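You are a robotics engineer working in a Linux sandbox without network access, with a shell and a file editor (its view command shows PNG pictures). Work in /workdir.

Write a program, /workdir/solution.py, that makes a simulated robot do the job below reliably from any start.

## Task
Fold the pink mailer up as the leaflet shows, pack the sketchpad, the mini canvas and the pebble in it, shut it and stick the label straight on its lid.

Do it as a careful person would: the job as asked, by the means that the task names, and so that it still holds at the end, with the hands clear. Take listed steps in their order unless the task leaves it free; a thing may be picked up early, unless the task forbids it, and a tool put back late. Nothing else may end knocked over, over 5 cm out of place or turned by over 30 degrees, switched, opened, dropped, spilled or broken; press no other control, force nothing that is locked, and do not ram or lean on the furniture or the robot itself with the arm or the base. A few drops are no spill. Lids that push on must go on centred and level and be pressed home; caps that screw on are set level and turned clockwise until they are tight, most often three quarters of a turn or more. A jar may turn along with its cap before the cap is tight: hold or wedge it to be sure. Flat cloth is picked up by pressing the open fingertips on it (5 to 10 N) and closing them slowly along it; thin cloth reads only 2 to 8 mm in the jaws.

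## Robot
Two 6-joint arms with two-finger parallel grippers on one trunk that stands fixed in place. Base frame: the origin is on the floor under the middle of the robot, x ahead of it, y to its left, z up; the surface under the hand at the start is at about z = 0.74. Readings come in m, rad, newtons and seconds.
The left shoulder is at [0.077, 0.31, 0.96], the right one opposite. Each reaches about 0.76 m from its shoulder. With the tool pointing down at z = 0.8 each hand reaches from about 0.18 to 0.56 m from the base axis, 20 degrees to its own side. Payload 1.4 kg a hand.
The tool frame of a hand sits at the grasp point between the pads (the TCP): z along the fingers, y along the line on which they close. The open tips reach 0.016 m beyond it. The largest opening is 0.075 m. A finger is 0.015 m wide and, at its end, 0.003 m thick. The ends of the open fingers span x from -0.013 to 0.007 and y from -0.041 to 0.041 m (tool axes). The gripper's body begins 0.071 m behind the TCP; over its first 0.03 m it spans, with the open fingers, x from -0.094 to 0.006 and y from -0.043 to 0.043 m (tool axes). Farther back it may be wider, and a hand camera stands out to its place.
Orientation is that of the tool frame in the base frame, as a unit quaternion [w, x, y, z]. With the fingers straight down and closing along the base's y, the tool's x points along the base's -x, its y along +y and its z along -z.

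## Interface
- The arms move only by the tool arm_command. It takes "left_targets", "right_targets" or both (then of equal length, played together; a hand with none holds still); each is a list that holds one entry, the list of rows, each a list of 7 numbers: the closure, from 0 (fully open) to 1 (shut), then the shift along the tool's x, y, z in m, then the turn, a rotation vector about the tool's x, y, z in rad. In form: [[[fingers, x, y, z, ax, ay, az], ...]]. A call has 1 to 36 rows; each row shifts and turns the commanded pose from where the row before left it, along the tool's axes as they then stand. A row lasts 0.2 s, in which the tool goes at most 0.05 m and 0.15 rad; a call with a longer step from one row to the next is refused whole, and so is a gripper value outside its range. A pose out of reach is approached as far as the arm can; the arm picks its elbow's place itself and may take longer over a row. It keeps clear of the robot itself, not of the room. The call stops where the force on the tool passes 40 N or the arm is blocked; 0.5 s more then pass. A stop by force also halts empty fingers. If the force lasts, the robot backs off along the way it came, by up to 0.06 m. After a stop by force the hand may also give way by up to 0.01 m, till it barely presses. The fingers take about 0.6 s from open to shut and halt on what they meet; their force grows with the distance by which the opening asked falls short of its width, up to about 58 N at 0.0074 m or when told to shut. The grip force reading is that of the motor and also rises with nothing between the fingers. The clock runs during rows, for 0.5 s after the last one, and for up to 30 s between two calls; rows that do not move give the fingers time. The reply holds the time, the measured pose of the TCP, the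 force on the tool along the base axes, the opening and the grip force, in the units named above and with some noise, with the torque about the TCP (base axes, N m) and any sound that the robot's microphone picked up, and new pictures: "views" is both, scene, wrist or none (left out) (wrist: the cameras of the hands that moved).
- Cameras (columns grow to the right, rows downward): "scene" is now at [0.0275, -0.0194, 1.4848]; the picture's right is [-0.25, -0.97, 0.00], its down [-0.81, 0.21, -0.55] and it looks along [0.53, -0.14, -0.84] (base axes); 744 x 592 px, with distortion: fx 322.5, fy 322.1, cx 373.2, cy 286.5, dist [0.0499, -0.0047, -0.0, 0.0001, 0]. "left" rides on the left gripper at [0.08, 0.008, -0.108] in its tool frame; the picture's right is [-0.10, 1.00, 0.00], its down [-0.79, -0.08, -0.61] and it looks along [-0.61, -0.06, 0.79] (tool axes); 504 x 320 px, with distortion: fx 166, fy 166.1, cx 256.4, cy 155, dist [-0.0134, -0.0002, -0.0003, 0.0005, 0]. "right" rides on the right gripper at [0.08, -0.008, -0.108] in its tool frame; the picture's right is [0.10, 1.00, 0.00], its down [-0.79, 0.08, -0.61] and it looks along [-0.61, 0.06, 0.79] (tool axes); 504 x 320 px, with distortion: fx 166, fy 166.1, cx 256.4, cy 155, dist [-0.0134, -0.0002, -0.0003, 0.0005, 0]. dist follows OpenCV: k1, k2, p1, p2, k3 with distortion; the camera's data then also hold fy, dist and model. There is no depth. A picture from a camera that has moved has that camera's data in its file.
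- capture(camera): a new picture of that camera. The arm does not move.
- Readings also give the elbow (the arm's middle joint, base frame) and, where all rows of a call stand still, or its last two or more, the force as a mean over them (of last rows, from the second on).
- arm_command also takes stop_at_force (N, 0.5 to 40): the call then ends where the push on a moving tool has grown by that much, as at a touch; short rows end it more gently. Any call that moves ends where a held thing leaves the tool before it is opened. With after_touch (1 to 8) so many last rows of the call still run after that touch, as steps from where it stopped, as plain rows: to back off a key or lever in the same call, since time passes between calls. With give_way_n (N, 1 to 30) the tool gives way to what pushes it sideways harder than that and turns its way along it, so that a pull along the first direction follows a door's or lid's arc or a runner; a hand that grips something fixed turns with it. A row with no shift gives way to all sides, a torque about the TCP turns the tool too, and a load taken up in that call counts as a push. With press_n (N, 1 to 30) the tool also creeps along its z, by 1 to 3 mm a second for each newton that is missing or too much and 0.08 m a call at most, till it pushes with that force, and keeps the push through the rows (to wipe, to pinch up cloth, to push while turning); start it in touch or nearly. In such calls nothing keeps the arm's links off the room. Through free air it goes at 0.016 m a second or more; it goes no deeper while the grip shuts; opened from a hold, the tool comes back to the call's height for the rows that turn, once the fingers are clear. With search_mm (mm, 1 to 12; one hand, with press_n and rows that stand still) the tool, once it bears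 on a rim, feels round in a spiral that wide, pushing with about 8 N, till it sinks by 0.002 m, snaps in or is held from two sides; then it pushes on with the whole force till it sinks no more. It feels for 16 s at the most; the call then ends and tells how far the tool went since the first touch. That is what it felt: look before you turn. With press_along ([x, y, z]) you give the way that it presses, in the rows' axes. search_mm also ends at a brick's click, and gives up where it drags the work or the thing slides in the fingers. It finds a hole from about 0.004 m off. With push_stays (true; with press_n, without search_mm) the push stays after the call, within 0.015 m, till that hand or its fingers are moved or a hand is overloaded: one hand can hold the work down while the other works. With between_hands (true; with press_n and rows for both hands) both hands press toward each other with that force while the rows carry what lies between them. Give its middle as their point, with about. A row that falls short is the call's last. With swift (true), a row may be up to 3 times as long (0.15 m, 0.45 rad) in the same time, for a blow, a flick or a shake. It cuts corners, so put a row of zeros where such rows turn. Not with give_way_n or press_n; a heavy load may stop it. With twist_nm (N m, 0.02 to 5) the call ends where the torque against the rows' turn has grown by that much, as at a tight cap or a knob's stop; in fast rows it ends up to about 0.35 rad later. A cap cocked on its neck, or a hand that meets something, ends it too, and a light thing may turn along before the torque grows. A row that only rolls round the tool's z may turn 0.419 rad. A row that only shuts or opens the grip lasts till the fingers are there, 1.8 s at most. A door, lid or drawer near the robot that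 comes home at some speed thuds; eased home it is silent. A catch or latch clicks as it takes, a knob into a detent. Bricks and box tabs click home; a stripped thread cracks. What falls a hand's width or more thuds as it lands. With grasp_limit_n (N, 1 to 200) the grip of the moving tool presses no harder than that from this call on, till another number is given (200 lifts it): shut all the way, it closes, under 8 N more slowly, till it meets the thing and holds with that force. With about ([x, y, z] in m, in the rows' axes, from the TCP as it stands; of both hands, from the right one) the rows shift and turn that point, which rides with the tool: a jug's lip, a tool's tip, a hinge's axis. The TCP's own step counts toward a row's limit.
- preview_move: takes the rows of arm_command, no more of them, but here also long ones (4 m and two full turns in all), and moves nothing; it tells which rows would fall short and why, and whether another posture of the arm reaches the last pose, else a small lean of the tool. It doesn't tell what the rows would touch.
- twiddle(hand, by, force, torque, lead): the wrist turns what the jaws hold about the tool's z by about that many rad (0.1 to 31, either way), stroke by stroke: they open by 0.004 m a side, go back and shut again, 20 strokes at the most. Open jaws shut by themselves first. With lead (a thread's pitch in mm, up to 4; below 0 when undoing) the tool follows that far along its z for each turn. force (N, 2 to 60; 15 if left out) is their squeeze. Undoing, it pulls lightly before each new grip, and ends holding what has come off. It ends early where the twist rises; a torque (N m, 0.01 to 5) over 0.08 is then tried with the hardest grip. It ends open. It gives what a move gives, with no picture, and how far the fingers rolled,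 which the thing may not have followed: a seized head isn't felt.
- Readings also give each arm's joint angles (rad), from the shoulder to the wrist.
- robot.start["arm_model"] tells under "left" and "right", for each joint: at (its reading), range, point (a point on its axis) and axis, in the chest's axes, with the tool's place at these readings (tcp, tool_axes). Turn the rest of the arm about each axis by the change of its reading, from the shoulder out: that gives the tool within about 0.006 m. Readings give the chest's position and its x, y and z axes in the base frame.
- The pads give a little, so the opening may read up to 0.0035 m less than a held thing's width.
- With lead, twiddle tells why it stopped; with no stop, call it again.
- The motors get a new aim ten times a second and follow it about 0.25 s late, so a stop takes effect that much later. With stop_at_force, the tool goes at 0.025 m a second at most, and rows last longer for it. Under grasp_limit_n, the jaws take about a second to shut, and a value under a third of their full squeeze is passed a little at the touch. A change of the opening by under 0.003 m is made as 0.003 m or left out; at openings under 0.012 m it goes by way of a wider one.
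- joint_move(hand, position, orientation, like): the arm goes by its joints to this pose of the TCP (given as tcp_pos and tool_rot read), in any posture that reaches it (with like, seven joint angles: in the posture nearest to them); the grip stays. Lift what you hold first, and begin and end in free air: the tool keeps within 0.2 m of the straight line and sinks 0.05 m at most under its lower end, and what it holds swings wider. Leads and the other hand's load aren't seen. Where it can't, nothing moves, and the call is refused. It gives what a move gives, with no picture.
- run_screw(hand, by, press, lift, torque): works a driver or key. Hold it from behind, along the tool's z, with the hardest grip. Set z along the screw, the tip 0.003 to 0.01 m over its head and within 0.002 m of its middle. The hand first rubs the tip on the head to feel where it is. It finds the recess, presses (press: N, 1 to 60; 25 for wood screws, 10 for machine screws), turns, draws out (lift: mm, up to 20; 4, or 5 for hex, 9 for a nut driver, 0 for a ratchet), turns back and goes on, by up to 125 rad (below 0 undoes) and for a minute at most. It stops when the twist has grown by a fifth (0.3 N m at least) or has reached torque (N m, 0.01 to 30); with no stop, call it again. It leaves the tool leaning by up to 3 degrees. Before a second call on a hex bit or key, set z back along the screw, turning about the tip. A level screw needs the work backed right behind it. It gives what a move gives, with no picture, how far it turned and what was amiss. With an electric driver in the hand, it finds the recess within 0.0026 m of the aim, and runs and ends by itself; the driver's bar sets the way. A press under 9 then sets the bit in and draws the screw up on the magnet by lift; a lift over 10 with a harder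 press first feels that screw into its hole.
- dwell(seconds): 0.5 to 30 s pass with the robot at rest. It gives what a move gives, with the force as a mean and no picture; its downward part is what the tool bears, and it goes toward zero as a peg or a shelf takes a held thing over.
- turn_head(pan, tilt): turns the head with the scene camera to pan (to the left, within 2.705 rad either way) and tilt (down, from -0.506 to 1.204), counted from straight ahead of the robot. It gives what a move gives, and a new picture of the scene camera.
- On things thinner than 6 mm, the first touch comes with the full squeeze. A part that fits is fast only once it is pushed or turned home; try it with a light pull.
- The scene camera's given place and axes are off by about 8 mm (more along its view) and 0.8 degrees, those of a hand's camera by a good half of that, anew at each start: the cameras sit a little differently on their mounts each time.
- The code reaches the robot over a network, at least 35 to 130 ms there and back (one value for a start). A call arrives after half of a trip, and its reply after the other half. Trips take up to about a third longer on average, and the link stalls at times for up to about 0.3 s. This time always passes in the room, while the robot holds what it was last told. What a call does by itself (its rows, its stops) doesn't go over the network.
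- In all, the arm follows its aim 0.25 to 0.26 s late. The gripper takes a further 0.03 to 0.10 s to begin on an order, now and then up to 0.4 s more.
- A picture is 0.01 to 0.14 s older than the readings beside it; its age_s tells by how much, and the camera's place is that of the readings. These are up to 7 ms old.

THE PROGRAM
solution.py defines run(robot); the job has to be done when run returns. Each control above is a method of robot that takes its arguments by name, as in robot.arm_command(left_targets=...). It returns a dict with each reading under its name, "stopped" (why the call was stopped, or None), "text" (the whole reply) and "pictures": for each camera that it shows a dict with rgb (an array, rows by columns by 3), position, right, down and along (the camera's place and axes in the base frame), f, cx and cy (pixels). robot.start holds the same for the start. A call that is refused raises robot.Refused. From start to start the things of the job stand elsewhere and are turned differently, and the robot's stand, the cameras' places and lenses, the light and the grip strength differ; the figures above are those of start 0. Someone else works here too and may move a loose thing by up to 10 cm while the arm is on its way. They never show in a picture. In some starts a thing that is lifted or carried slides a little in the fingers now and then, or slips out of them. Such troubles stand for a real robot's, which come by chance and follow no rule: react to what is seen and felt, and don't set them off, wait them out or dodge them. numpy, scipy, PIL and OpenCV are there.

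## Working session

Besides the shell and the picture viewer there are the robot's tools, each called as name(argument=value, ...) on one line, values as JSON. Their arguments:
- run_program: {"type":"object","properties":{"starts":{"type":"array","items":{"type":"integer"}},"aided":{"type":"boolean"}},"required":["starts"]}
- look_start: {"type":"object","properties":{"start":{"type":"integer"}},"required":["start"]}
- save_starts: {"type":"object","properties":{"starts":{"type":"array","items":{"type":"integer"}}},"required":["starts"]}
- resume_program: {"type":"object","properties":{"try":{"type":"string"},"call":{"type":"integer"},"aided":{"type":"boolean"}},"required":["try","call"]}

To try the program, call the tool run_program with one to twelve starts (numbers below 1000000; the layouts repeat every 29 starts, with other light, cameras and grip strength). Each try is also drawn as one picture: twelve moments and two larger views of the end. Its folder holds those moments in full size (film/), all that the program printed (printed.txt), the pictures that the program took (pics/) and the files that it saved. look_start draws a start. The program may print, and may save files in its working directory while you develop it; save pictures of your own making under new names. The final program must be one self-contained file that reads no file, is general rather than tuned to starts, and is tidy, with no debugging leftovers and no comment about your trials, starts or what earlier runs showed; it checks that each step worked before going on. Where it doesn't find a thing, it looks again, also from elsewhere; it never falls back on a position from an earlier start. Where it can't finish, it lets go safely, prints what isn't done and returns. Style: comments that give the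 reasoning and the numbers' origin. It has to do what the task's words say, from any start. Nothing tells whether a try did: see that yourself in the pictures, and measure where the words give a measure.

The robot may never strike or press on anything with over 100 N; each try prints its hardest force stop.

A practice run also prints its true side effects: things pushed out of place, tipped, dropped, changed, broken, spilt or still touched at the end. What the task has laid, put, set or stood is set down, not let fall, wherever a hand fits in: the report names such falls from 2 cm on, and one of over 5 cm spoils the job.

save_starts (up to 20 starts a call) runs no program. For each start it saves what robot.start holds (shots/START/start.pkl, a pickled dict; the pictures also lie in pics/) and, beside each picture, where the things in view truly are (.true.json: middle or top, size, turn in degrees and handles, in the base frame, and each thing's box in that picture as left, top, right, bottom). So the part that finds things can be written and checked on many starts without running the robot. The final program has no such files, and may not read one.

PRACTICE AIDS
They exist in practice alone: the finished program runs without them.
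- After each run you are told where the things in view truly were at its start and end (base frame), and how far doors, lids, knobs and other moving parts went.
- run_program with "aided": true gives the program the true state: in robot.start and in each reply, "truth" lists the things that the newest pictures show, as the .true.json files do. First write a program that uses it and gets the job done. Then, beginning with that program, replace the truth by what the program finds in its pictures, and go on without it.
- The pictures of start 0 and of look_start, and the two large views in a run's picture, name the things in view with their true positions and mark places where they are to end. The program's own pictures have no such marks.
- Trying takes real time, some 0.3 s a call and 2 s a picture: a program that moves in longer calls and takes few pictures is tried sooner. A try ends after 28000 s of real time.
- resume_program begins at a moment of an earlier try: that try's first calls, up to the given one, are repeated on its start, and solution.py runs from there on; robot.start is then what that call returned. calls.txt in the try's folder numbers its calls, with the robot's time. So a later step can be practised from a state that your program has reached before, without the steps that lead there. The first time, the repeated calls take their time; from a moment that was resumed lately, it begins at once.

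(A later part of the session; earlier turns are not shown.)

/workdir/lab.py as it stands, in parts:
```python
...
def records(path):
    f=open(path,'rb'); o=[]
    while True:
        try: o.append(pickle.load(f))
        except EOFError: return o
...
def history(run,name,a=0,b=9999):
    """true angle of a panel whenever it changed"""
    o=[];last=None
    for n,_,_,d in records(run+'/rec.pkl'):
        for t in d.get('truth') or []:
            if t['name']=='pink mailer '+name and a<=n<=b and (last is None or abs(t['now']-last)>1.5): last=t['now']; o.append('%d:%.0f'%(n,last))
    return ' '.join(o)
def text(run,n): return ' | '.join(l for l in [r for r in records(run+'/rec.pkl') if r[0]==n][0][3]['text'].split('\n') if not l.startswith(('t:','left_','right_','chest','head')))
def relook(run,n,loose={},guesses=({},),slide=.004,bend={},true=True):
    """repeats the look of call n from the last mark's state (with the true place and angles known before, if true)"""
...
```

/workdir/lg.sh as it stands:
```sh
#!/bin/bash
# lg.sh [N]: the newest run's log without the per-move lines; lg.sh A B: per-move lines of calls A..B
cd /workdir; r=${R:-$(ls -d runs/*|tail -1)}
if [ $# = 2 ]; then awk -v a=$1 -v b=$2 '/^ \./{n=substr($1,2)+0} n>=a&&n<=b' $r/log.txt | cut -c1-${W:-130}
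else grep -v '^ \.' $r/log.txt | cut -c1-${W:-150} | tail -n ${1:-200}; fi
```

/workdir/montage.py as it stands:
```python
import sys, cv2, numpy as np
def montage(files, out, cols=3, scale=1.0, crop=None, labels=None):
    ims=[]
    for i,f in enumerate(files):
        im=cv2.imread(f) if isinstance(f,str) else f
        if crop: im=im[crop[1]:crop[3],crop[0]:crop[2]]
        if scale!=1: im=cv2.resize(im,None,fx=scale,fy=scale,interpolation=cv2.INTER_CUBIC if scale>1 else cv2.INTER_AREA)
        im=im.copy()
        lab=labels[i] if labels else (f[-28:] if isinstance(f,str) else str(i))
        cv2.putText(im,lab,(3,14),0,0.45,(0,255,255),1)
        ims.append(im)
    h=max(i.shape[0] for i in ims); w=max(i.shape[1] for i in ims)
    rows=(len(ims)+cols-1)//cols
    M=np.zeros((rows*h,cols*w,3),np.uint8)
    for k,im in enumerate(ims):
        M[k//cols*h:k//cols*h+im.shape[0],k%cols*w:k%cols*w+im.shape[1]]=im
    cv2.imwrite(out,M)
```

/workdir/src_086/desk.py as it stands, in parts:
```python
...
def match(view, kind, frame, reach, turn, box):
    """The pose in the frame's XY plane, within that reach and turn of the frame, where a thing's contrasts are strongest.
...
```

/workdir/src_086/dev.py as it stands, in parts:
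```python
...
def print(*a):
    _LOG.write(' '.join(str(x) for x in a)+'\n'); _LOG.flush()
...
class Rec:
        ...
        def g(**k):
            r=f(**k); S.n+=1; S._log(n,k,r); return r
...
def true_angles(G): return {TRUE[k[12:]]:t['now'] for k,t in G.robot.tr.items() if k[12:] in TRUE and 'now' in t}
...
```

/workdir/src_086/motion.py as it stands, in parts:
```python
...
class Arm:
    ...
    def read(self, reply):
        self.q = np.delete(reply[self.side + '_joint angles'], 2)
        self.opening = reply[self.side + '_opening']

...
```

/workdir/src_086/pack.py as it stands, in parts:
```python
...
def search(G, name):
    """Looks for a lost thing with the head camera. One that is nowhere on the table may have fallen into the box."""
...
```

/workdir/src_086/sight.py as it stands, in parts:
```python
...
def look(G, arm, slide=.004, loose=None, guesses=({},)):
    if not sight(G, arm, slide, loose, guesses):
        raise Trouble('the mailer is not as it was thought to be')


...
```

```bash
cd /workdir && cat > t20.py <<'EOF'
from lab import *
r=sys.argv[1]; a,b=int(sys.argv[2]),int(sys.argv[3])
for n in sys.argv[4:]: print(n,'|',history('runs/'+r,n,a,b))
EOF
R=runs/086_start39 W=150 ./lg.sh 222 285 | grep -v "^find" | sed 's/ h\[[^]]*\][0-9.]*//'; python3 t20.py 086_start39 100 330 "left outer wall" "left wall top" "left inner wall"
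```

```text
 .222 l [-59 -18 17] e [2 -3 2] [-1 -1 -0] F [-0 -2 0] g33.6/1 
 .224 l [-89 -16 16] e [1 -1 4] [-1 -1 -0] F [0 -0 2] g8.4/42 
shut Li=111 Lo=90 Lt=69 Rfe=94 dm[0 1 0] 
 .227 l [-87 -19 11] e [3 -4 0] [-1 -0 -1] F [-0 -0 17] g9.0/11 
 .229 l [-87 -17 7] e [3 -2 1] [-1 -1 -1] F [1 1 17] g9.3/7 
 .231 l [-89 -13 12] e [1 2 5] [0 -0 -0] F [1 1 1] g22.2/0 
 .233 l [-92 -14 81] e [-2 1 -2] [0 0 0] F [1 0 -0] g22.2/0 
 .235 l [-87 -14 78] e [-1 1 0] [0 -0 0] F [-1 -2 0] g2.4/0 
 .237 l [-88 -17 87] e [-2 -2 -3] [-1 -0 0] F [-0 1 -1] g2.4/0 
 .239 l [-98 -14 119] e [0 1 1] [0 -0 -0] F [0 1 -1] g40.5/0 
look240 l  260/38 dm[2 -0 -1] d[2 0 -1] Lo=49(50) Lt=56(54) Li=62(64) Rfe=86(94)
> roll_side L -1 -31 44 44 ease 0.57 the other arm 
 .242 l [-174 -16 84] e [-1 -1 -1] [-0 -0 -0] F [0 0 1] g40.5/0 
look243 l  198/59 dm[3 -1 -0] d[0 -0 1] front=92 back=85(85) lid=-2 Lo=50(50) Lt=56(54) Li=62(64) Rfe=86(94)
 .245 l [-61 -21 14] e [1 -6 -6] [-1 -0 -0] F [1 1 3] g33.0/1 
 .247 l [-60 -17 15] e [2 -2 1] [-0 -0 -0] F [-0 -2 -0] g33.0/0 
 .249 l [-88 -15 13] e [2 -0 3] [-0 -1 -0] F [2 -0 0] g8.4/55 
shut Li=110 Lo=90 Lt=70 Rfe=94 dm[-3 1 0] 
 .252 l [-86 -20 4] e [4 -5 -4] [-1 -0 -1] F [0 1 14] g9.0/10 
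 .254 l [-85 -16 1] e [4 -1 2] [-0 -1 -0] F [1 1 17] g9.3/6 
 .256 l [-86 -13 6] e [3 2 5] [0 -1 -0] F [-0 -1 1] g22.5/0 
 .258 l [-91 -15 82] e [-1 0 -1] [-0 0 0] F [-0 2 -0] g22.2/0 
 .260 l [-86 -13 81] e [-1 2 3] [0 -0 0] F [0 -0 0] g2.7/0 
 .262 l [-87 -15 87] e [-1 -0 -3] [-0 0 0] F [1 -0 -1] g2.7/0 
 .264 l [-99 -15 116] e [-0 0 -2] [-0 -0 -0] F [0 1 -0] g40.5/0 
look265 l  248/42 dm[2 -1 -1] d[-1 -1 -0] Lo=49(50) Lt=55(54) Li=64(65) Rfe=86(94)
> roll_side L -1 -31 44 44 ease 0.57 the other arm 
 .267 l [-174 -17 84] e [-0 -2 -1] [-0 0 0] F [0 -0 1] g40.5/0 
look268 l  209/55 dm[1 -1 -0] d[-0 -0 0] front=92 back=85(85) lid=-2 Lo=50(50) Lt=55(54) Li=63(65) Rfe=86(94)
 .270 l [-62 -20 14] e [-0 -5 -5] [-1 -0 -0] F [1 2 3] g35.7/1 
 .272 l [-60 -18 17] e [1 -3 2] [-0 -1 -0] F [-0 -2 1] g35.7/0 
 .274 l [-88 -17 14] e [2 -2 3] [-0 -1 -0] F [1 -2 2] g8.4/55 
shut Li=111 Lo=90 Lt=69 Rfe=94 dm[-2 1 0] 
 .277 l [-86 -20 8] e [3 -5 -1] [-1 -1 -1] F [1 1 16] g9.0/10 
 .279 l [-86 -18 3] e [4 -3 0] [-1 -1 -1] F [1 0 16] g9.3/6 
 .281 l [-88 -13 8] e [2 2 5] [0 -1 -0] F [-1 -0 1] g22.5/0 
 .283 l [-92 -16 83] e [-2 -1 0] [0 -0 0] F [2 1 0] g22.2/0 
 .285 l [-87 -15 81] e [-1 0 3] [0 -0 0] F [-1 -0 0] g2.7/0 
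left outer wall | 100:0 105:42 114:39 115:-0 117:15 154:17 218:41 220:89 233:51 245:88 249:90 258:51 270:88 274:90 283:52 295:88 299:90 308:54 309:51 319:48
left wall top | 102:-0 115:102 117:52 220:98 224:69 233:53 245:67 249:70 258:53 270:68 274:69 283:53 295:69 308:53 319:49
left inner wall | 102:20 105:22 114:9 115:18 117:16 218:21 220:58 224:111 231:104 233:62 237:64 245:92 249:110 256:104 258:63 262:65 270:91 274:111 281:104 283:63 287:65 295:90 297:88 299:112 306:104 308:63 312:65 319:60
```

```bash
cd /workdir && cat > an13.py <<'EOF'
from lab import *
# state at each left roll's squeeze
for r in sorted(glob.glob('runs/%s_start*'%sys.argv[1]),key=lambda s:int(s.split('start')[1])):
    L=open(r+'/log.txt').read().split('\n'); n=0; shuts=[]; cl=[]
    for l in L:
        if l.startswith(' .'): 
            n=int(l[2:].split()[0])
            if 'click' in l: cl.append(n)
        if re.match(r'^shut [A-Z ]',l) and not cl: shuts.append(n+1)
    tr={}; o=[]
    for n,_,_,d in records(r+'/rec.pkl'):
        for t in d.get('truth') or []:
            if 'now' in t: tr[t['name'][12:]]=t['now']
        if n in shuts: o.append('%d: f%.0f b%.0f t%.0f i%.0f Rfe%.0f Rbe%.0f'%(n,*[tr.get(k,-1) for k in ('front wall','back wall','left wall top','left inner wall','right front ear','right back ear')]))
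    print(r[-2:],'click',cl[:1],' | '.join(o[:1]+o[1:][-3:]))
EOF
python3 an13.py 086; python3 an13.py 082; R=runs/086_start39 W=150 ./lg.sh 205 221 | grep -v "^find" | sed 's/ h\[[^]]*\][0-9.]*//'
```

```text
30 click [233] 221: f91 b88 t70 i110 Rfe92 Rbe87
39 click [] 225: f91 b86 t69 i111 Rfe94 Rbe90 | 627: f91 b84 t69 i111 Rfe96 Rbe108 | 652: f91 b84 t69 i111 Rfe95 Rbe107 | 732: f92 b86 t50 i61 Rfe95 Rbe97
40 click [227] 215: f91 b88 t71 i109 Rfe95 Rbe89
41 click [242] 230: f91 b89 t70 i110 Rfe94 Rbe83
42 click [251] 239: f90 b92 t71 i109 Rfe93 Rbe91
46 click [322] 320: f91 b88 t70 i110 Rfe92 Rbe87
47 click [247] 245: f88 b88 t76 i104 Rfe91 Rbe88
48 click [] 260: f89 b92 t57 i123 Rfe97 Rbe88 | 460: f90 b91 t56 i123 Rfe90 Rbe79 | 548: f91 b92 t57 i122 Rfe66 Rbe88 | 636: f91 b90 t57 i122 Rfe67 Rbe79
60 click [329] 242: f91 b78 t57 i123 Rfe99 Rbe87 | 267: f90 b79 t59 i120 Rfe101 Rbe87 | 292: f91 b81 t67 i112 Rfe102 Rbe88 | 317: f91 b82 t70 i110 Rfe102 Rbe88
62 click [242] 215: f91 b89 t70 i111 Rfe97 Rbe88 | 240: f91 b88 t72 i108 Rfe97 Rbe87
64 click [213] 209: f91 b85 t70 i110 Rfe90 Rbe89
73 click [] 
29 click [209] 207: f91 b89 t69 i112 Rfe92 Rbe92
31 click [326] 322: f91 b88 t71 i109 Rfe93 Rbe90
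32 click [284] 280: f91 b89 t70 i110 Rfe91 Rbe86
33 click [] 
34 click [213] 211: f91 b89 t76 i105 Rfe94 Rbe83
35 click [250] 213: f91 b84 t69 i111 Rfe98 Rbe93 | 238: f91 b84 t70 i110 Rfe98 Rbe93
36 click [218] 214: f91 b86 t68 i112 Rfe89 Rbe90
37 click [226] 
38 click [243] 241: f86 b92 t76 i105 Rfe80 Rbe89
43 click [262] 250: f91 b88 t70 i111 Rfe95 Rbe90
44 click [297] 295: f90 b86 t70 i110 Rfe79 Rbe89
45 click [242] 230: f91 b86 t70 i110 Rfe94 Rbe89
 .205 r [93 -95 65] e [1 0 -3] [-0 -0 -0] F [1 -0 1] g70.8/0 
 .207 r [88 -33 61] e [-3 -0 -0] [-0 1 -0] F [1 -3 12] g70.8/0 
one Lbe=82 Rfe=95 dm[0 -2 0] 
 .210 r [87 2 60] e [-4 3 -1] [1 1 0] F [-1 4 21] g74.4/0 
two Lbe=82 Rfe=95 dm[0 -2 0] 
> roll_side L -1 -31 36 16 ease 0.58 the other arm 
 .213 l [-92 -28 112] e [1 -1 0] [-0 0 -0] F [1 1 -0] g32.1/0 
 .215 l [-173 -16 86] e [0 -1 1] [-0 0 -0] F [-0 -1 1] g39.9/0 
look216 l  271/60 dm[-0 -1 -0] d[0 -3 -0] front=92(92) back=86(86) lid=-1 Lo=17(18) Lt=49(51) Li=18(16) Rfe=86(95)
 .218 l [-154 -17 47] e [-1 -2 -3] [-1 0 0] F [0 0 -1] g0.0/43 
 .220 l [-61 -20 15] e [0 -5 -5] [-1 -0 -0] F [0 1 4] g33.6/1 
```

```bash
cd /workdir && cat > an14.py <<'EOF'
from lab import *
for r in sorted(glob.glob('runs/%s_start*'%sys.argv[1]),key=lambda s:int(s.split('start')[1])):
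    L=open(r+'/log.txt').read().split('\n')
    ks=[i for i,l in enumerate(L) if l.startswith('two ')][:int(sys.argv[2]) if len(sys.argv)>2 else 1]
    for k in ks:
        one=[l for l in L[k-4:k] if l.startswith(' .')]
        n2=int(one[-1][2:].split()[0]); nl=[int(re.match(r'look(\d+)',l)[1]) for l in L[k:] if l.startswith('look') and l[4].isdigit()][:1]
        tr={}; o=[]
        for n,_,_,d in records(r+'/rec.pkl'):
            for t in d.get('truth') or []:
                if 'now' in t: tr[t['name'][12:]]=t['now']
            if n in [n2+1]+nl: o.append('f%.1f b%.1f Rfe%.0f Rbe%.0f'%tuple(tr.get(k,-1) for k in ('front wall','back wall','right front ear','right back ear')))
        print(r[-2:],re.sub(r' g.*','',one[-1][1:]),L[k][L[k].index('dm'):],' -> '.join(o))
EOF
python3 an14.py 086; python3 an14.py 082
```

```text
30 .206 r [90 -1 59] e [-1 1 -2] [-0 1 0] F [0 2 18] dm[-1 -2 0]  f42.2 b92.3 Rfe93 Rbe88 -> f90.8 b88.2 Rfe94 Rbe86
39 .210 r [87 2 60] e [-4 3 -1] [1 1 0] F [-1 4 21] dm[0 -2 0]  f44.9 b88.3 Rfe95 Rbe88 -> f92.3 b86.0 Rfe95 Rbe88
40 .200 r [88 0 61] e [-3 2 -1] [-0 1 0] F [0 3 22] dm[1 1 1]  f45.5 b92.3 Rfe95 Rbe88 -> f92.3 b88.2 Rfe95 Rbe88
41 .215 r [91 -1 60] e [-1 0 -2] [-1 0 0] F [-1 3 20] dm[0 -3 -0]  f45.7 b92.2 Rfe95 Rbe84 -> f92.3 b88.9 Rfe94 Rbe82
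42 .224 r [91 -3 61] e [-0 -2 -0] [-2 0 0] F [0 3 21] dm[-2 0 0]  f45.4 b92.3 Rfe93 Rbe90 -> f90.3 b92.3 Rfe93 Rbe90
46 .305 r [89 -0 59] e [-3 1 -2] [0 1 0] F [0 3 22] dm[-1 0 -0]  f45.8 b92.3 Rfe92 Rbe89 -> f92.3 b87.8 Rfe91 Rbe86
47 .230 r [91 -2 62] e [-1 -0 0] [-1 -0 0] F [-1 2 19] dm[-1 -5 0]  f45.0 b92.3 Rfe92 Rbe91 -> f89.2 b87.6 Rfe92 Rbe88
48 .245 r [91 -1 59] e [-0 -0 -3] [-1 0 0] F [1 4 19] dm[-1 -2 1]  f45.0 b92.3 Rfe96 Rbe91 -> f89.8 b92.3 Rfe95 Rbe86
60 .227 r [90 8 62] e [-1 9 -0] [2 1 1] F [0 4 19] dm[1 -5 4]  f44.6 b89.6 Rfe100 Rbe89 -> f92.3 b78.3 Rfe99 Rbe89
62 .200 r [87 1 60] e [-4 3 -1] [-0 1 0] F [-1 3 20] dm[1 -2 -0]  f39.7 b92.3 Rfe98 Rbe89 -> f39.7 b88.8 Rfe97 Rbe86
64 .194 r [89 -0 61] e [-2 1 -1] [-1 1 0] F [-1 5 20] dm[-3 -4 2]  f45.7 b92.3 Rfe91 Rbe89 -> f91.6 b84.8 Rfe90 Rbe87
73 .246 r [89 -1 62] e [-3 0 0] [0 1 0] F [1 5 18] dm[-1 -2 -0]  f45.3 b89.5 Rfe94 Rbe87 -> f92.3 b85.9 Rfe93 Rbe87
29 .192 r [90 -1 59] e [-1 1 -2] [-1 0 0] F [-0 4 20] dm[1 -3 1]  f42.6 b91.6 Rfe92 Rbe90 -> f91.9 b88.7 Rfe91 Rbe89
31 .243 r [94 -6 61] e [3 -5 -1] [-2 -1 0] F [0 3 21] dm[0 -3 1]  f42.9 b92.3 Rfe94 Rbe91 -> f39.2 b92.3 Rfe85 Rbe89
32 .207 r [104 -33 44] e [13 -31 -18] [-7 -3 -1] F [0 -1 4] dm[8 -22 9]  f30.9 b85.4 Rfe86 Rbe87 -> f35.2 b39.5 Rfe86 Rbe87
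34 .196 r [93 -3 60] e [2 -2 -2] [-1 -0 1] F [1 2 20] dm[-1 -1 -0]  f44.7 b92.3 Rfe97 Rbe84 -> f90.5 b89.2 Rfe94 Rbe83
35 .198 r [86 3 62] e [-5 4 0] [0 1 0] F [1 4 19] dm[-3 -2 1]  f45.0 b85.7 Rfe97 Rbe89 -> f92.3 b84.1 Rfe97 Rbe87
36 .199 r [89 -2 61] e [-3 -1 -1] [-1 1 0] F [-1 4 22] dm[-1 -4 1]  f45.2 b88.0 Rfe89 Rbe89 -> f92.2 b86.0 Rfe89 Rbe88
37 .212 r [89 2 60] e [-2 3 -2] [0 1 0] F [-1 4 19] dm[-0 -3 0]  f41.7 b92.3 Rfe93 Rbe87 -> f92.3 b86.6 Rfe93 Rbe87
38 .226 r [92 -6 57] e [1 -5 -4] [-1 0 0] F [0 1 16] dm[-1 -2 0]  f43.5 b92.3 Rfe82 Rbe88 -> f43.5 b92.3 Rfe81 Rbe88
43 .235 r [88 -0 61] e [-3 1 -1] [-0 1 0] F [-0 4 19] dm[0 -5 1]  f44.8 b91.0 Rfe95 Rbe89 -> f92.2 b88.2 Rfe95 Rbe88
44 .280 r [89 -1 61] e [-2 0 -0] [-0 1 0] F [0 3 19] dm[-0 0 -0]  f45.6 b92.3 Rfe80 Rbe88 -> f91.0 b86.0 Rfe79 Rbe87
45 .215 r [90 2 60] e [-1 3 -1] [1 1 0] F [-0 4 21] dm[-1 -4 0]  f45.7 b92.3 Rfe94 Rbe93 -> f92.3 b86.3 Rfe94 Rbe88
```

```bash
cd /workdir && grep -n "^==" runs/086_start48/log.txt | sed -n 8,16p | cut -c1-100; grep -n "crease_top" runs/086_start48/log.txt | head -3; R=runs/086_start48 W=150 ./lg.sh 118 140 | grep -v "^find" | sed 's/ h\[[^]]*\][0-9.]*//'; python3 t20.py 086_start48 100 270 "left outer wall" "left wall top" "left inner wall"
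```

```text
112:== raising the left flap | call 93 t 245 real 494 [416 -276 -78]
131:== creasing the left flap | call 110 t 282 real 571 [409 -301 -92]
153:== raising the front wall | call 128 t 321 real 635 [392 -219 -107]
184:== locking the left side | call 155 t 373 real 737 [404 -255 -63]
217:== looking round | call 188 t 457 real 919 [379 -184 -137]
229:== locking the left side | call 204 t 485 real 953 [382 -180 -138]
330:== looking round | call 350 t 710 real 1302 [388 -189 -136]
340:== locking the left side | call 361 t 732 real 1331 [392 -183 -136]
421:== looking round | call 478 t 910 real 1631 [389 -195 -127]
142:> crease_top L -1 -30 32 
 .119 r [312 -78 231] e [-2 -2 1] [0 0 0] F [-0 0 0] g49.5/0 
 .120 l [-195 -32 112] e [1 -2 -2] [-0 0 0] F [-1 -0 1] g45.1/0 
look121 l  246/24 dm[3 -1 0] d[1 1 0] Lo=39(38) Li=20(21)
 .122 l [-151 -34 49] e [-0 -4 -1] [-1 -0 -0] F [1 0 0] g36.1/0 
 .123 l [-142 -27 42] e [-0 -1 1] [-0 -0 -0] F [0 -0 1] g36.1/0 
 .124 l [-141 -26 43] e [0 1 2] [-0 -0 0] F [-0 -1 1] g2.2/29 
 .125 l [-149 -31 10] e [6 -1 -5] [-0 -2 1] F [-1 -0 1] g2.2/29 
bend Li=94 Lo=0 Lt=24 dm[-9 -4 1] 
 .127 l [-170 -32 124] e [-2 -2 -1] [-0 0 -0] F [1 1 -0] g40.0/0 
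look128 l  245/86 dm[7 -4 1] d[-6 -6 1] Lo=18(17) Lt=49(9) Li=17(48)
== raising the front wall | call 128 t 321 real 635 [392 -219 -107]
> bring_there (0.405 -0.26 -62) 
> drag R 1 1 -8 (0.405 -0.26 -62) 
 .129 l [-629 -361 230] e [2 1 -0] [0 0 0] F [-0 0 0] g40.0/0 
 .130 r [90 90 98] e [-2 3 2] [1 0 0] F [0 -1 -0] g49.5/0 
look131 r  214/20 dm[3 -2 1] d[-4 1 -0] back=-2(-0) Rbe=87(87)
 .132 r [91 94 36] e [0 -2 -0] [-0 -0 -0] F [-1 -1 0] g2.0/58 
 .133 r [90 95 36] e [-0 -1 -0] [-0 -0 -0] F [1 -2 0] g2.0/58 
 .134 r [28 160 37] e [-3 -0 1] [0 0 -0] F [1 -1 -0] g2.0/58 
 .135 r [94 88 94] e [1 0 -2] [-0 0 0] F [0 -0 -0] g49.5/0 
look136 r  214/25 dm[4 1 0] d[1 -1 -1] back=-1(0) Rbe=87(88)
> raise_wall R 1 -1 -35 25 0 
 .137 r [90 -104 96] e [-2 -4 -1] [-0 -0 -0] F [0 1 0] g49.5/0 
look138 r  279/54 dm[3 -1 0] d[-0 -2 0] front=-0(0) Rfe=88(88)
 .139 r [90 -106 70] e [-2 0 -1] [-0 -0 0] F [1 2 -0] g49.5/0 
 .140 r [88 -95 35] e [-2 0 -2] [-0 0 0] F [1 0 1] g2.0/58 
left outer wall | 101:0 110:41 120:38 124:36 125:-0 127:17 253:41 255:90 268:79 270:55
left wall top | 104:-0 107:1 124:-3 125:24 127:9 255:18 259:56 262:60 266:55 268:35 270:30
left inner wall | 104:20 107:22 124:12 125:94 127:48 255:136 259:123 262:120 268:88 270:80
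```

```bash
cd /workdir && cat > an15.py <<'EOF'
from lab import *
for r in sorted(glob.glob('runs/%s_start*'%sys.argv[1]),key=lambda s:int(s.split('start')[1])):
    L=open(r+'/log.txt').read().split('\n'); o=[]
    for k in [i for i,l in enumerate(L) if l.startswith('bend ')]:
        c=[l for l in L[k-2:k]]; lk=[l for l in L[k-6:k] if l.startswith('look')][-1]
        ck=[l for l in L[k:k+4] if l.startswith('look')][0]
        o.append('%s e%s dm%s > e%s %s | %s'%(c[0][2:7],re.search(r' e (\[.*?\])',c[0])[1],re.search(r'dm(\[.*?\])',lk)[1],re.search(r' e (\[.*?\])',c[1])[1],' '.join(re.findall(r'[LR][it]=\d+',L[k])),' '.join(ck.split()[:3])))
    print(r[-2:],' || '.join(o))
EOF
python3 an15.py 086
```

```text
30 126 l e[4 0 1] dm[-0 0 0] > e[7 3 4] Lt=92 | look130 l 313/37 || 266 r e[-2 -0 1] dm[0 -1 0] > e[-6 2 2] Ri=8 Rt=101 | look272 r 351/31
39 114 l e[3 -0 1] dm[0 0 -0] > e[7 -3 -6] Lt=102 | look118 l 314/32
40 120 l e[2 -1 -1] dm[-1 -2 0] > e[6 -1 6] Li=27 Lt=84 | look124 l 332/41 || 258 r e[-3 -3 -2] dm[-0 -3 1] > e[-3 -1 2] Ri=16 Rt=96 | look264 r 270/61
41 127 l e[1 -1 0] dm[-1 -1 -0] > e[5 -2 6] Li=25 Lt=83 | look131 l 332/32 || 273 r e[-1 -3 -1] dm[2 -4 -0] > e[-5 -1 -1] Rt=89 | look279 r 290/48
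42 144 r e[4 -1 2] dm[-0 -1 -0] > e[8 -5 -5] Li=16 Lt=102 | look148 r 272/23 || 284 r e[-2 -4 -1] dm[1 -4 -1] > e[-4 -1 -1] Rt=92 | look290 r 292/35
46 226 r e[-2 -0 -1] dm[-0 -6 1] > e[-0 2 -1] Lt=94 | look230 r 297/35 || 358 r e[-2 -2 -1] dm[-2 -3 1] > e[-3 0 1] Rt=93 | look364 r 338/40
47 142 l e[3 -0 2] dm[2 -3 1] > e[6 -0 -1] Li=12 Lt=99 | look146 l 285/23 || 281 r e[-2 -2 1] dm[4 -2 -0] > e[-5 -2 -2] Ri=5 Rt=109 | look287 r 306/65
48 124 l e[0 1 2] dm[3 -1 0] > e[6 -1 -5] Li=94 Lt=24 | look128 l 245/86
60 126 l e[2 -0 0] dm[-2 0 -1] > e[7 -1 -3] Li=14 Lt=106 | look130 l 279/29 || 362 r e[-1 -4 -1] dm[1 -3 -1] > e[0 -3 3] Rt=89 | look368 r 315/44
62 116 r e[3 0 -1] dm[-2 -2 1] > e[3 2 -0] Lt=98 | look120 r 304/35 || 278 r e[-1 -1 1] dm[-0 -4 1] > e[-5 -1 -1] Rt=90 | look284 r 275/38
64 113 l e[2 -0 1] dm[-0 1 -0] > e[10 -1 3] Li=13 Lt=101 | look117 l 297/46 || 249 r e[-3 -1 -1] dm[3 -4 -1] > e[-4 1 -0] Ri=26 Rt=86 | look255 r 258/59
73 151 r e[3 -0 -1] dm[1 -4 1] > e[3 -0 -2] Lt=96 | look155 r 271/43
```

```bash
cd /workdir && cat > t21.py <<'EOF'
from lab import *
import io,contextlib
for r,n,s in (('48',128,-1),('30',130,-1),('40',124,-1),('40',264,1),('41',131,-1),('47',287,1),('64',255,1),('42',148,-1),('46',230,-1)):
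    run='runs/086_start'+r; o,t,i=('outer',s),('top',s),('inner',s); out=[]
    for g in ((20,48,16),(18,8,48),(10,5,30)):
        f=io.StringIO()
        with contextlib.redirect_stdout(f): G=relook(run,n,{o:8,t:6,i:6},[dict(zip((o,t,i),g))],slide=.008)
        out.append(re.search(r'\d+/\d+',f.getvalue())[0]+' %.0f %.0f %.0f'%tuple(G.box.angle[k] for k in (o,t,i)))
    print(r,n,' | '.join(out),'true',[round(true_angles(G)[k]) for k in (o,t,i)])
EOF
python3 t21.py
```

```text
48 128 254/63 18 48 16 | 269/26 17 8 48 | 263/75 17 5 30 true [17, 9, 48]
30 130 311/35 25 47 15 | 256/35 24 8 48 | 254/93 20 5 30 true [25, 47, 15]
40 124 334/39 24 47 14 | 270/38 24 8 48 | 263/89 20 5 30 true [25, 43, 18]
40 264 277/61 21 48 16 | 262/56 21 8 48 | 270/107 20 5 30 true [10, 49, 12]
41 131 333/33 27 46 14 | 267/49 26 8 48 | 251/108 11 5 30 true [28, 44, 16]
47 287 309/65 22 49 17 | 250/59 20 8 48 | 246/106 18 5 30 true [7, 56, 10]
64 255 266/50 20 47 15 | 260/50 20 8 48 | 271/102 20 5 30 true [7, 48, 11]
42 148 268/23 20 48 16 | 268/72 20 8 48 | 268/45 19 5 30 true [20, 52, 10]
46 230 297/35 25 47 14 | 239/52 22 8 48 | 231/94 14 5 30 true [26, 48, 14]
```

```bash
cd /workdir && R=runs/086_start73 W=140 ./lg.sh 178 258 | grep -v "^find" | sed 's/ h\[[^]]*\][0-9.]*//; s/stops so far: 1//' | awk '!/^ \./ || /25[0-9]|24[0-9]/'
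```

```text
look181 r  334/35 dm[-1 -2 1] d[-1 2 -0] front=47(46) Rfe=88(87)
== locking the left side | call 181 t 465 real 924 [384 -318 -62]
> close_at (0.37 -0.24 -139) ease 0.10 out of reach 
> close_at (0.37 -0.225 -139) ease 0.23 the other arm 
> bring_there (0.37 -0.225 -139) ease 0.21 the card meets things 
> bring_there (0.37 -0.225 -139) ease 0.21 the card meets things 
> drag R -1 1 -8 (0.379 -0.281 -139) 
look183 r  224/19 dm[1 0 1] d[1 3 -0] back=-1(-0) Lbe=86(87)
look188 r  229/28 dm[-0 -3 0] d[1 2 0] back=-1(0) Lbe=87(88)
> drag R 1 1 -8 (0.37 -0.225 -139) ease 0.27 the card meets things 
look190 r  222/19 dm[-1 -4 0] d[-1 -2 -0] back=-1(0) Rbe=86(87)
look195 r  212/30 dm[-2 -3 1] d[-3 -1 0] back=-1(0) Rbe=86(88)
> hold_base L -0.015 -0.042 (-13 -27) 
> raise_wall R 1 1 32 -28 1 ease 0.36 the trunk 
look202 r  214/21 dm[-2 -3 1] d[-0 -0 -0] back=-1(0) Rbe=86(88)
stroke back=60 dm[2 3 -1] 
look212 r  151/39 dm[-4 -4 1] d[-1 -1 -0] back=19(20) Rbe=86(88)
stroke back=80 dm[4 4 -1] 
look220 r  145/42 dm[-4 -4 1] d[-1 -0 -0] back=32(33) Rbe=86(88)
stroke back=85 dm[4 3 -2] 
> hold_ear L -1 -38 ease 0.50 out of reach 
look230 l  181/66 dm[1 -3 1] d[5 0 -1] front=45 back=85 lid=1 Lbe=87(88) Lo=27(27)
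> capture R 1 6 ease 0.33 the other arm 
look239 r  182/30 dm[1 2 0] d[-5 -9 8] front=45(45) back=88(90) Lo=26(22) Rfe=86(86) Rbe=86
 .241 r [94 -99 67] e [2 -4 -1] [-0 -1 -0] F [0 0 1] g70.8/0 
 .243 r [90 -35 63] e [-1 -2 2] [-0 -0 -0] F [1 -2 12] g70.9/0 
one Lbe=81 Lo=20 Rfe=94 dm[-1 -2 -0] 
 .246 r [89 -1 62] e [-3 0 0] [0 1 0] F [1 5 18] g74.2/0 
two Lbe=81 Lo=20 Rfe=94 dm[-1 -2 -0] 
> roll_side L -1 -25 44 44 ease 0.11 the other arm 
 .249 l [-95 -35 104] e [-3 -0 -2] [-0 0 0] F [0 2 -2] g31.8/0 
 .251 l [-175 -15 88] e [-2 0 3] [0 0 0] F [0 0 -0] g39.8/0 
look252 l  262/61 dm[-2 -2 0] d[-4 -2 1] front=93(92) back=85(86) lid=-0 Lo=24(24) Lt=46(48) Li=13(12) Rfe=86(93)
 .254 l [-155 -17 52] e [-2 -2 2] [0 0 -0] F [1 -2 0] g0.0/46 
 .256 l [-77 -23 24] e [0 0 0] [0 0 0] F [0 1 2] g34.9/0 
locking the left side: out of reach
== looking round | call 256 t 601 real 1096 [362 -240 -131]
 .258 l [-81 -49 55] e [-0 -6 -14] [-2 1 0] F [0 -0 0] g55.2/0 
```

View /workdir/runs/086_start73/film.png

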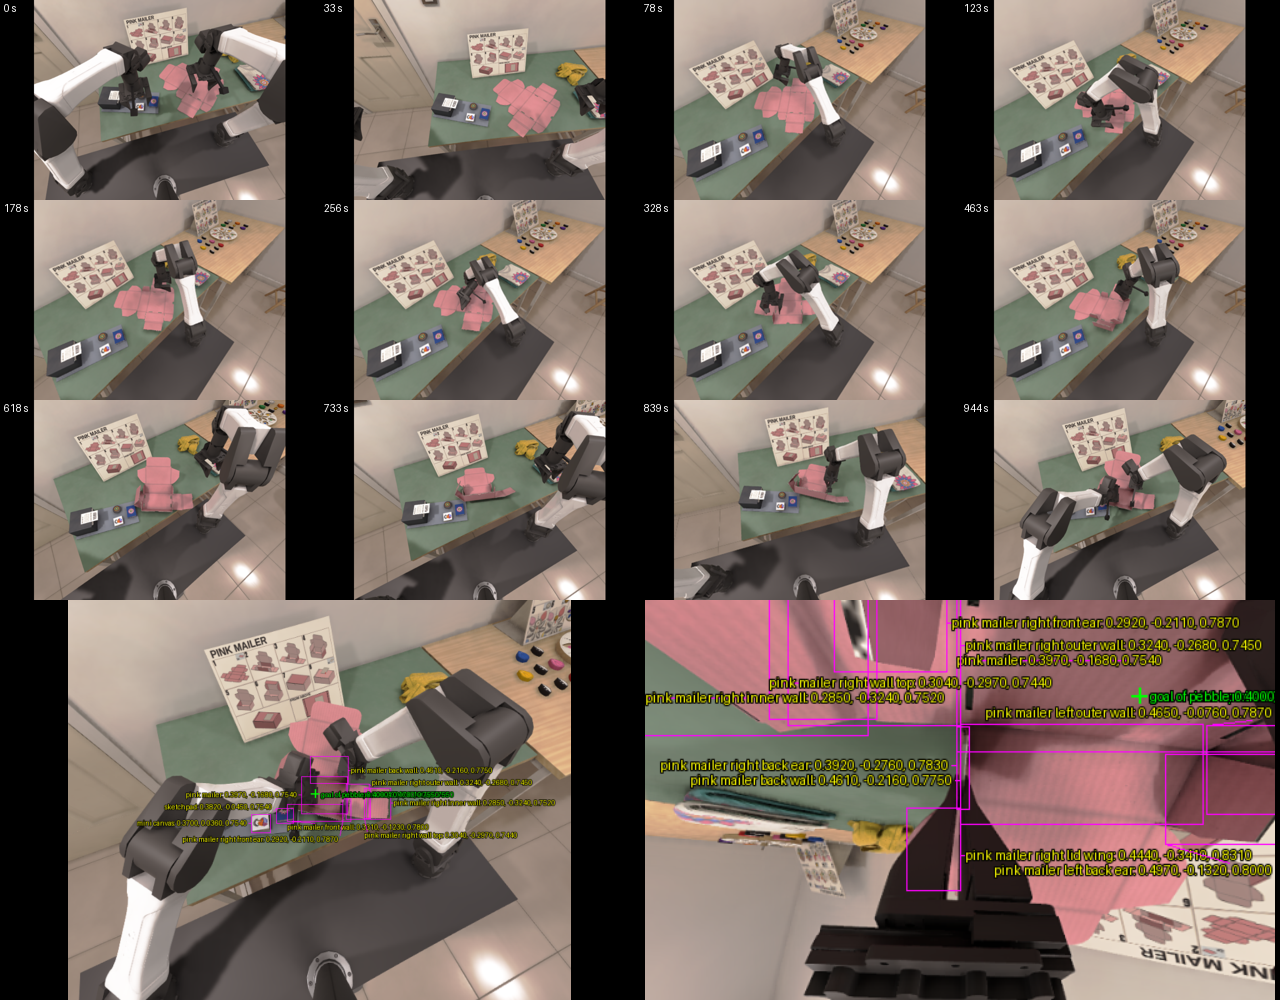

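```bash
cd /workdir && python3 - <<'EOF'
from lab import *
r='runs/086_start73'
for n in (255,256): print(n,text(r,n)[:600])
rec=[x for x in records(r+'/rec.pkl') if x[0] in (255,256)]
for x in rec: print(x[1],len(x[2]['left_targets'][0]), x[3].get('left_joint angles'))
EOF
R=runs/086_start73 W=140 ./lg.sh 258 312 | grep -v "^find" | sed 's/ h\[[^]]*\][0-9.]*//; s/stops so far: 1//' | awk '!/^ \./'
```

```text
255 every row is in reach
256 left hand out of reach, approached as far as the arm can: row 17 (row 17: the arm would meet the other arm; short by 0.004 m and 0.035 rad) | left joints allow a turn about the tool's z of: [0.0, -1.745] | stops so far: 1
preview_move 21 None
arm_command 21 [0.967, 1.154, 0.0, 0.841, 0.703, 1.641, 0.279]
look266 s  461/20 dm[-1 -3 -0] d[1 0 0] base=-0 front=53(54) back=43(45) Lfe=88 Lbe=85 Lo=46 Lt=50 Li=29 Lw=-1 Rfe=86(85) Rbe=8
> overview R 0.306 -0.355 -20 
look268 r  275/59 dm[-1 -2 0] d[-0 1 0] 
look269 r  289/51 dm[-1 -2 0] d[0 -0 0] base=0 front=52(54) back=44(45) Lfe=89 Lbe=86 Lo=49 Lt=55 Li=20 Lw=-0 Rfe=83(85) Rbe=79
== locking the left side | call 269 t 626 real 1128 [356 -234 -126]
> close_at (0.37 -0.18 -103) ease -0.28 the other arm SLACK
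> close_at (0.38 -0.165 -103) ease -0.31 the other arm SLACK
> bring_there (0.4 -0.165 -103) ease -0.25 the card meets things SLACK
> bring_there (0.4 -0.165 -103) ease -0.25 the card meets things SLACK
> drag R 1 1 -8 (0.4 -0.234 -114) ease 0.40 the card meets things 
look271 r  238/42 dm[-4 -3 1] d[-3 -1 1] back=44(45) Rbe=81(81)
look276 r  203/60 dm[-4 -2 1] d[1 -3 0] back=44(44) Rbe=81(88)
> drag R 1 1 -8 (0.4 -0.236 -109) ease 0.57 the card meets things 
look278 r  206/59 dm[-4 -3 0] d[-0 -2 -0] back=44(44) Rbe=81(88)
look283 r  198/68 dm[-4 -2 1] d[0 -2 -0] back=44(44) Rbe=81(88)
> drag R 1 1 -8 (0.4 -0.236 -106) ease 0.61 the card meets things 
look285 r  202/68 dm[-4 -4 0] d[0 -2 -0] back=44(44) Rbe=81(88)
look290 r  205/67 dm[-3 -2 1] d[2 -2 -0] back=44(44) Rbe=81(88)
> hold_base L -0.015 -0.042 (-13 -27) ease 0.65 the trunk 
> raise_wall R 1 1 18 -42 1 ease 0.90 out of reach 
look298 r  189/49 dm[-4 -2 1] d[-0 0 0] back=44(44) Rbe=84(88)
stroke Rbe=90 back=92 dm[4 2 -2] 
look311 r BAD 57/99 dm[6 3 -4] d[-18 3 5] back=92(92) Lo=46 Rbe=84(96) Ro=1(0)
locking the left side: the mailer is not as it was thought to be
== looking round | call 311 t 722 real 1330 [401 -189 -108]
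```

```bash
cd /workdir && grep -h "out of reach, appr" runs/0[5-8]*/calls.txt runs/0[5-8]*/log.txt 2>/dev/null | cut -c1-250 | sort | uniq | head -5; python3 - <<'EOF'
from lab import *
k=0
for r in sorted(glob.glob('runs/0[6-8]*_start*')):
    if not os.path.exists(r+'/rec.pkl'): continue
    try: R=records(r+'/rec.pkl')
    except Exception: continue
    for n,c,kw,d in R:
        if c=='arm_command' and 'out of reach' in d['text']:
            print(r[5:],n,len(list(v for v in kw.values() if isinstance(v,list))[0][0]),re.search(r'approached as far as the arm can: (.*)',d['text'])[1][:170]); k+=1
    if k>14: break
EOF
R=runs/086_start30 W=170 ./lg.sh 444 478 | grep -v "^ .4[67][0-9] r"| sed 's/ h\[[^]]*\][0-9.]*//'
```

```text
 .88 r [90 -38 40] e [0 0 0] [0 0 0] F [1 2 2] g8.7/56  right hand out of reach, approached as far as the arm can: row 6 (row 6: the arm would meet the robot's body; short by 0.012 m and 0.035 rad)
STOP out of reach, approached as far as the arm can: row 6 (row 6: the arm would meet the robot's body; short by 0.012 m and 0.035 rad)
 .445 r [-0 -24 191] e [-0 -1 5] [-0 0 -0] F [1 1 -0] g59.8/0 
look446 r  62/5 dm[3 3 1] d[-7 -2 0] lid=90(91) tuck=90
== laying the label | call 446 t 943 real 1783 [405 -83 -91]
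> peel_and_lay L -45 -1 24 ease 0.58 out of reach 
 .447 r [410 -168 235] e [-1 -3 5] [-0 0 0] F [-1 -1 -1] g59.8/0 
 .448 l [-287 39 114] e [-7 -6 -9] [1 -3 0] F [0 1 1] g30.6/0 
find 449 label 1.26 [514 169 823] -80 err[-6 2]-1
 .450 l [-286 39 78] e [-5 -3 -9] [2 -2 0] F [1 1 1] g30.6/0 
 .451 l [-261 73 86] e [-5 -1 -6] [2 -2 0] F [-1 -1 0] g30.6/0 
at label  dm[-3 -3 -1] 
 .453 l [-260 75 88] e [-4 1 -4] [2 -3 0] F [-1 -1 0] g0.0/56 
 .454 l [-252 3 131] e [-5 1 -3] [2 -2 0] F [-0 1 -1] g0.0/56 
> lay L -45 -1 0 35 42 
 .455 l [-0 -36 129] e [-7 -5 -1] [1 -2 0] F [-1 1 1] g0.0/56 
 .457 r [88 -4 177] e [-1 -4 2] [-0 0 -0] F [-1 -1 1] g0.0/41 
find 458 label 0.52 [394 -94 845] -99 err[-0 -1]1
look458 r  121/3 dm[-1 2 1] d[-3 -1 -0] 
label flat [15 -2 127] -0.5 seen [9 -8 106] -8.1 tilt 40 true [7 -8 103] -8.0 40
 .460 l [12 -32 130] e [-6 -4 -0] [2 -2 -0] F [-1 -0 0] g0.0/56 
find 461 label 0.51 [396 -102 847] -92 err[-0 0]0
look461 r  112/3 dm[-0 2 1] d[0 -0 0] 
label flat [23 1 128] 6.7 seen [17 -6 108] -0.3 tilt 39 true [16 -5 105] 0.0 40
 .463 l [10 -30 129] e [-7 -4 -1] [2 -2 0] F [-1 -1 -1] g0.0/56 
 .465 l [12 -30 76] e [-5 -3 2] [2 -2 -0] F [0 -0 1] g0.0/56 
 .468 l [12 -29 76] e [-5 -3 2] [2 -2 -0] F [1 -0 -0] g12.2/0 
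 .470 l [-31 -85 123] e [-6 -2 -2] [2 -3 0] F [1 1 -1] g12.2/0 
== pressing the label on | call 472 t 984 real 1855 [402 -84 -91]
> smooth R 25 
 .473 l [-578 -191 205] e [-8 -6 -25] [3 -2 0] F [1 1 -1] g12.2/0 
look478 r  159/18 dm[1 3 1] d[2 -0 1] lid=87(91)
find 479 label 0.77 [405 -103 805] -79 err[2 2]1
the label is 2 mm from its place and turned by 12 degrees
== None | call 479 t 1007 real 1884 [403 -84 -90]Traceback (most recent call last):
  File "<stdin>", line 7, in <module>
ValueError: not enough values to unpack (expected 4, got 3)
```

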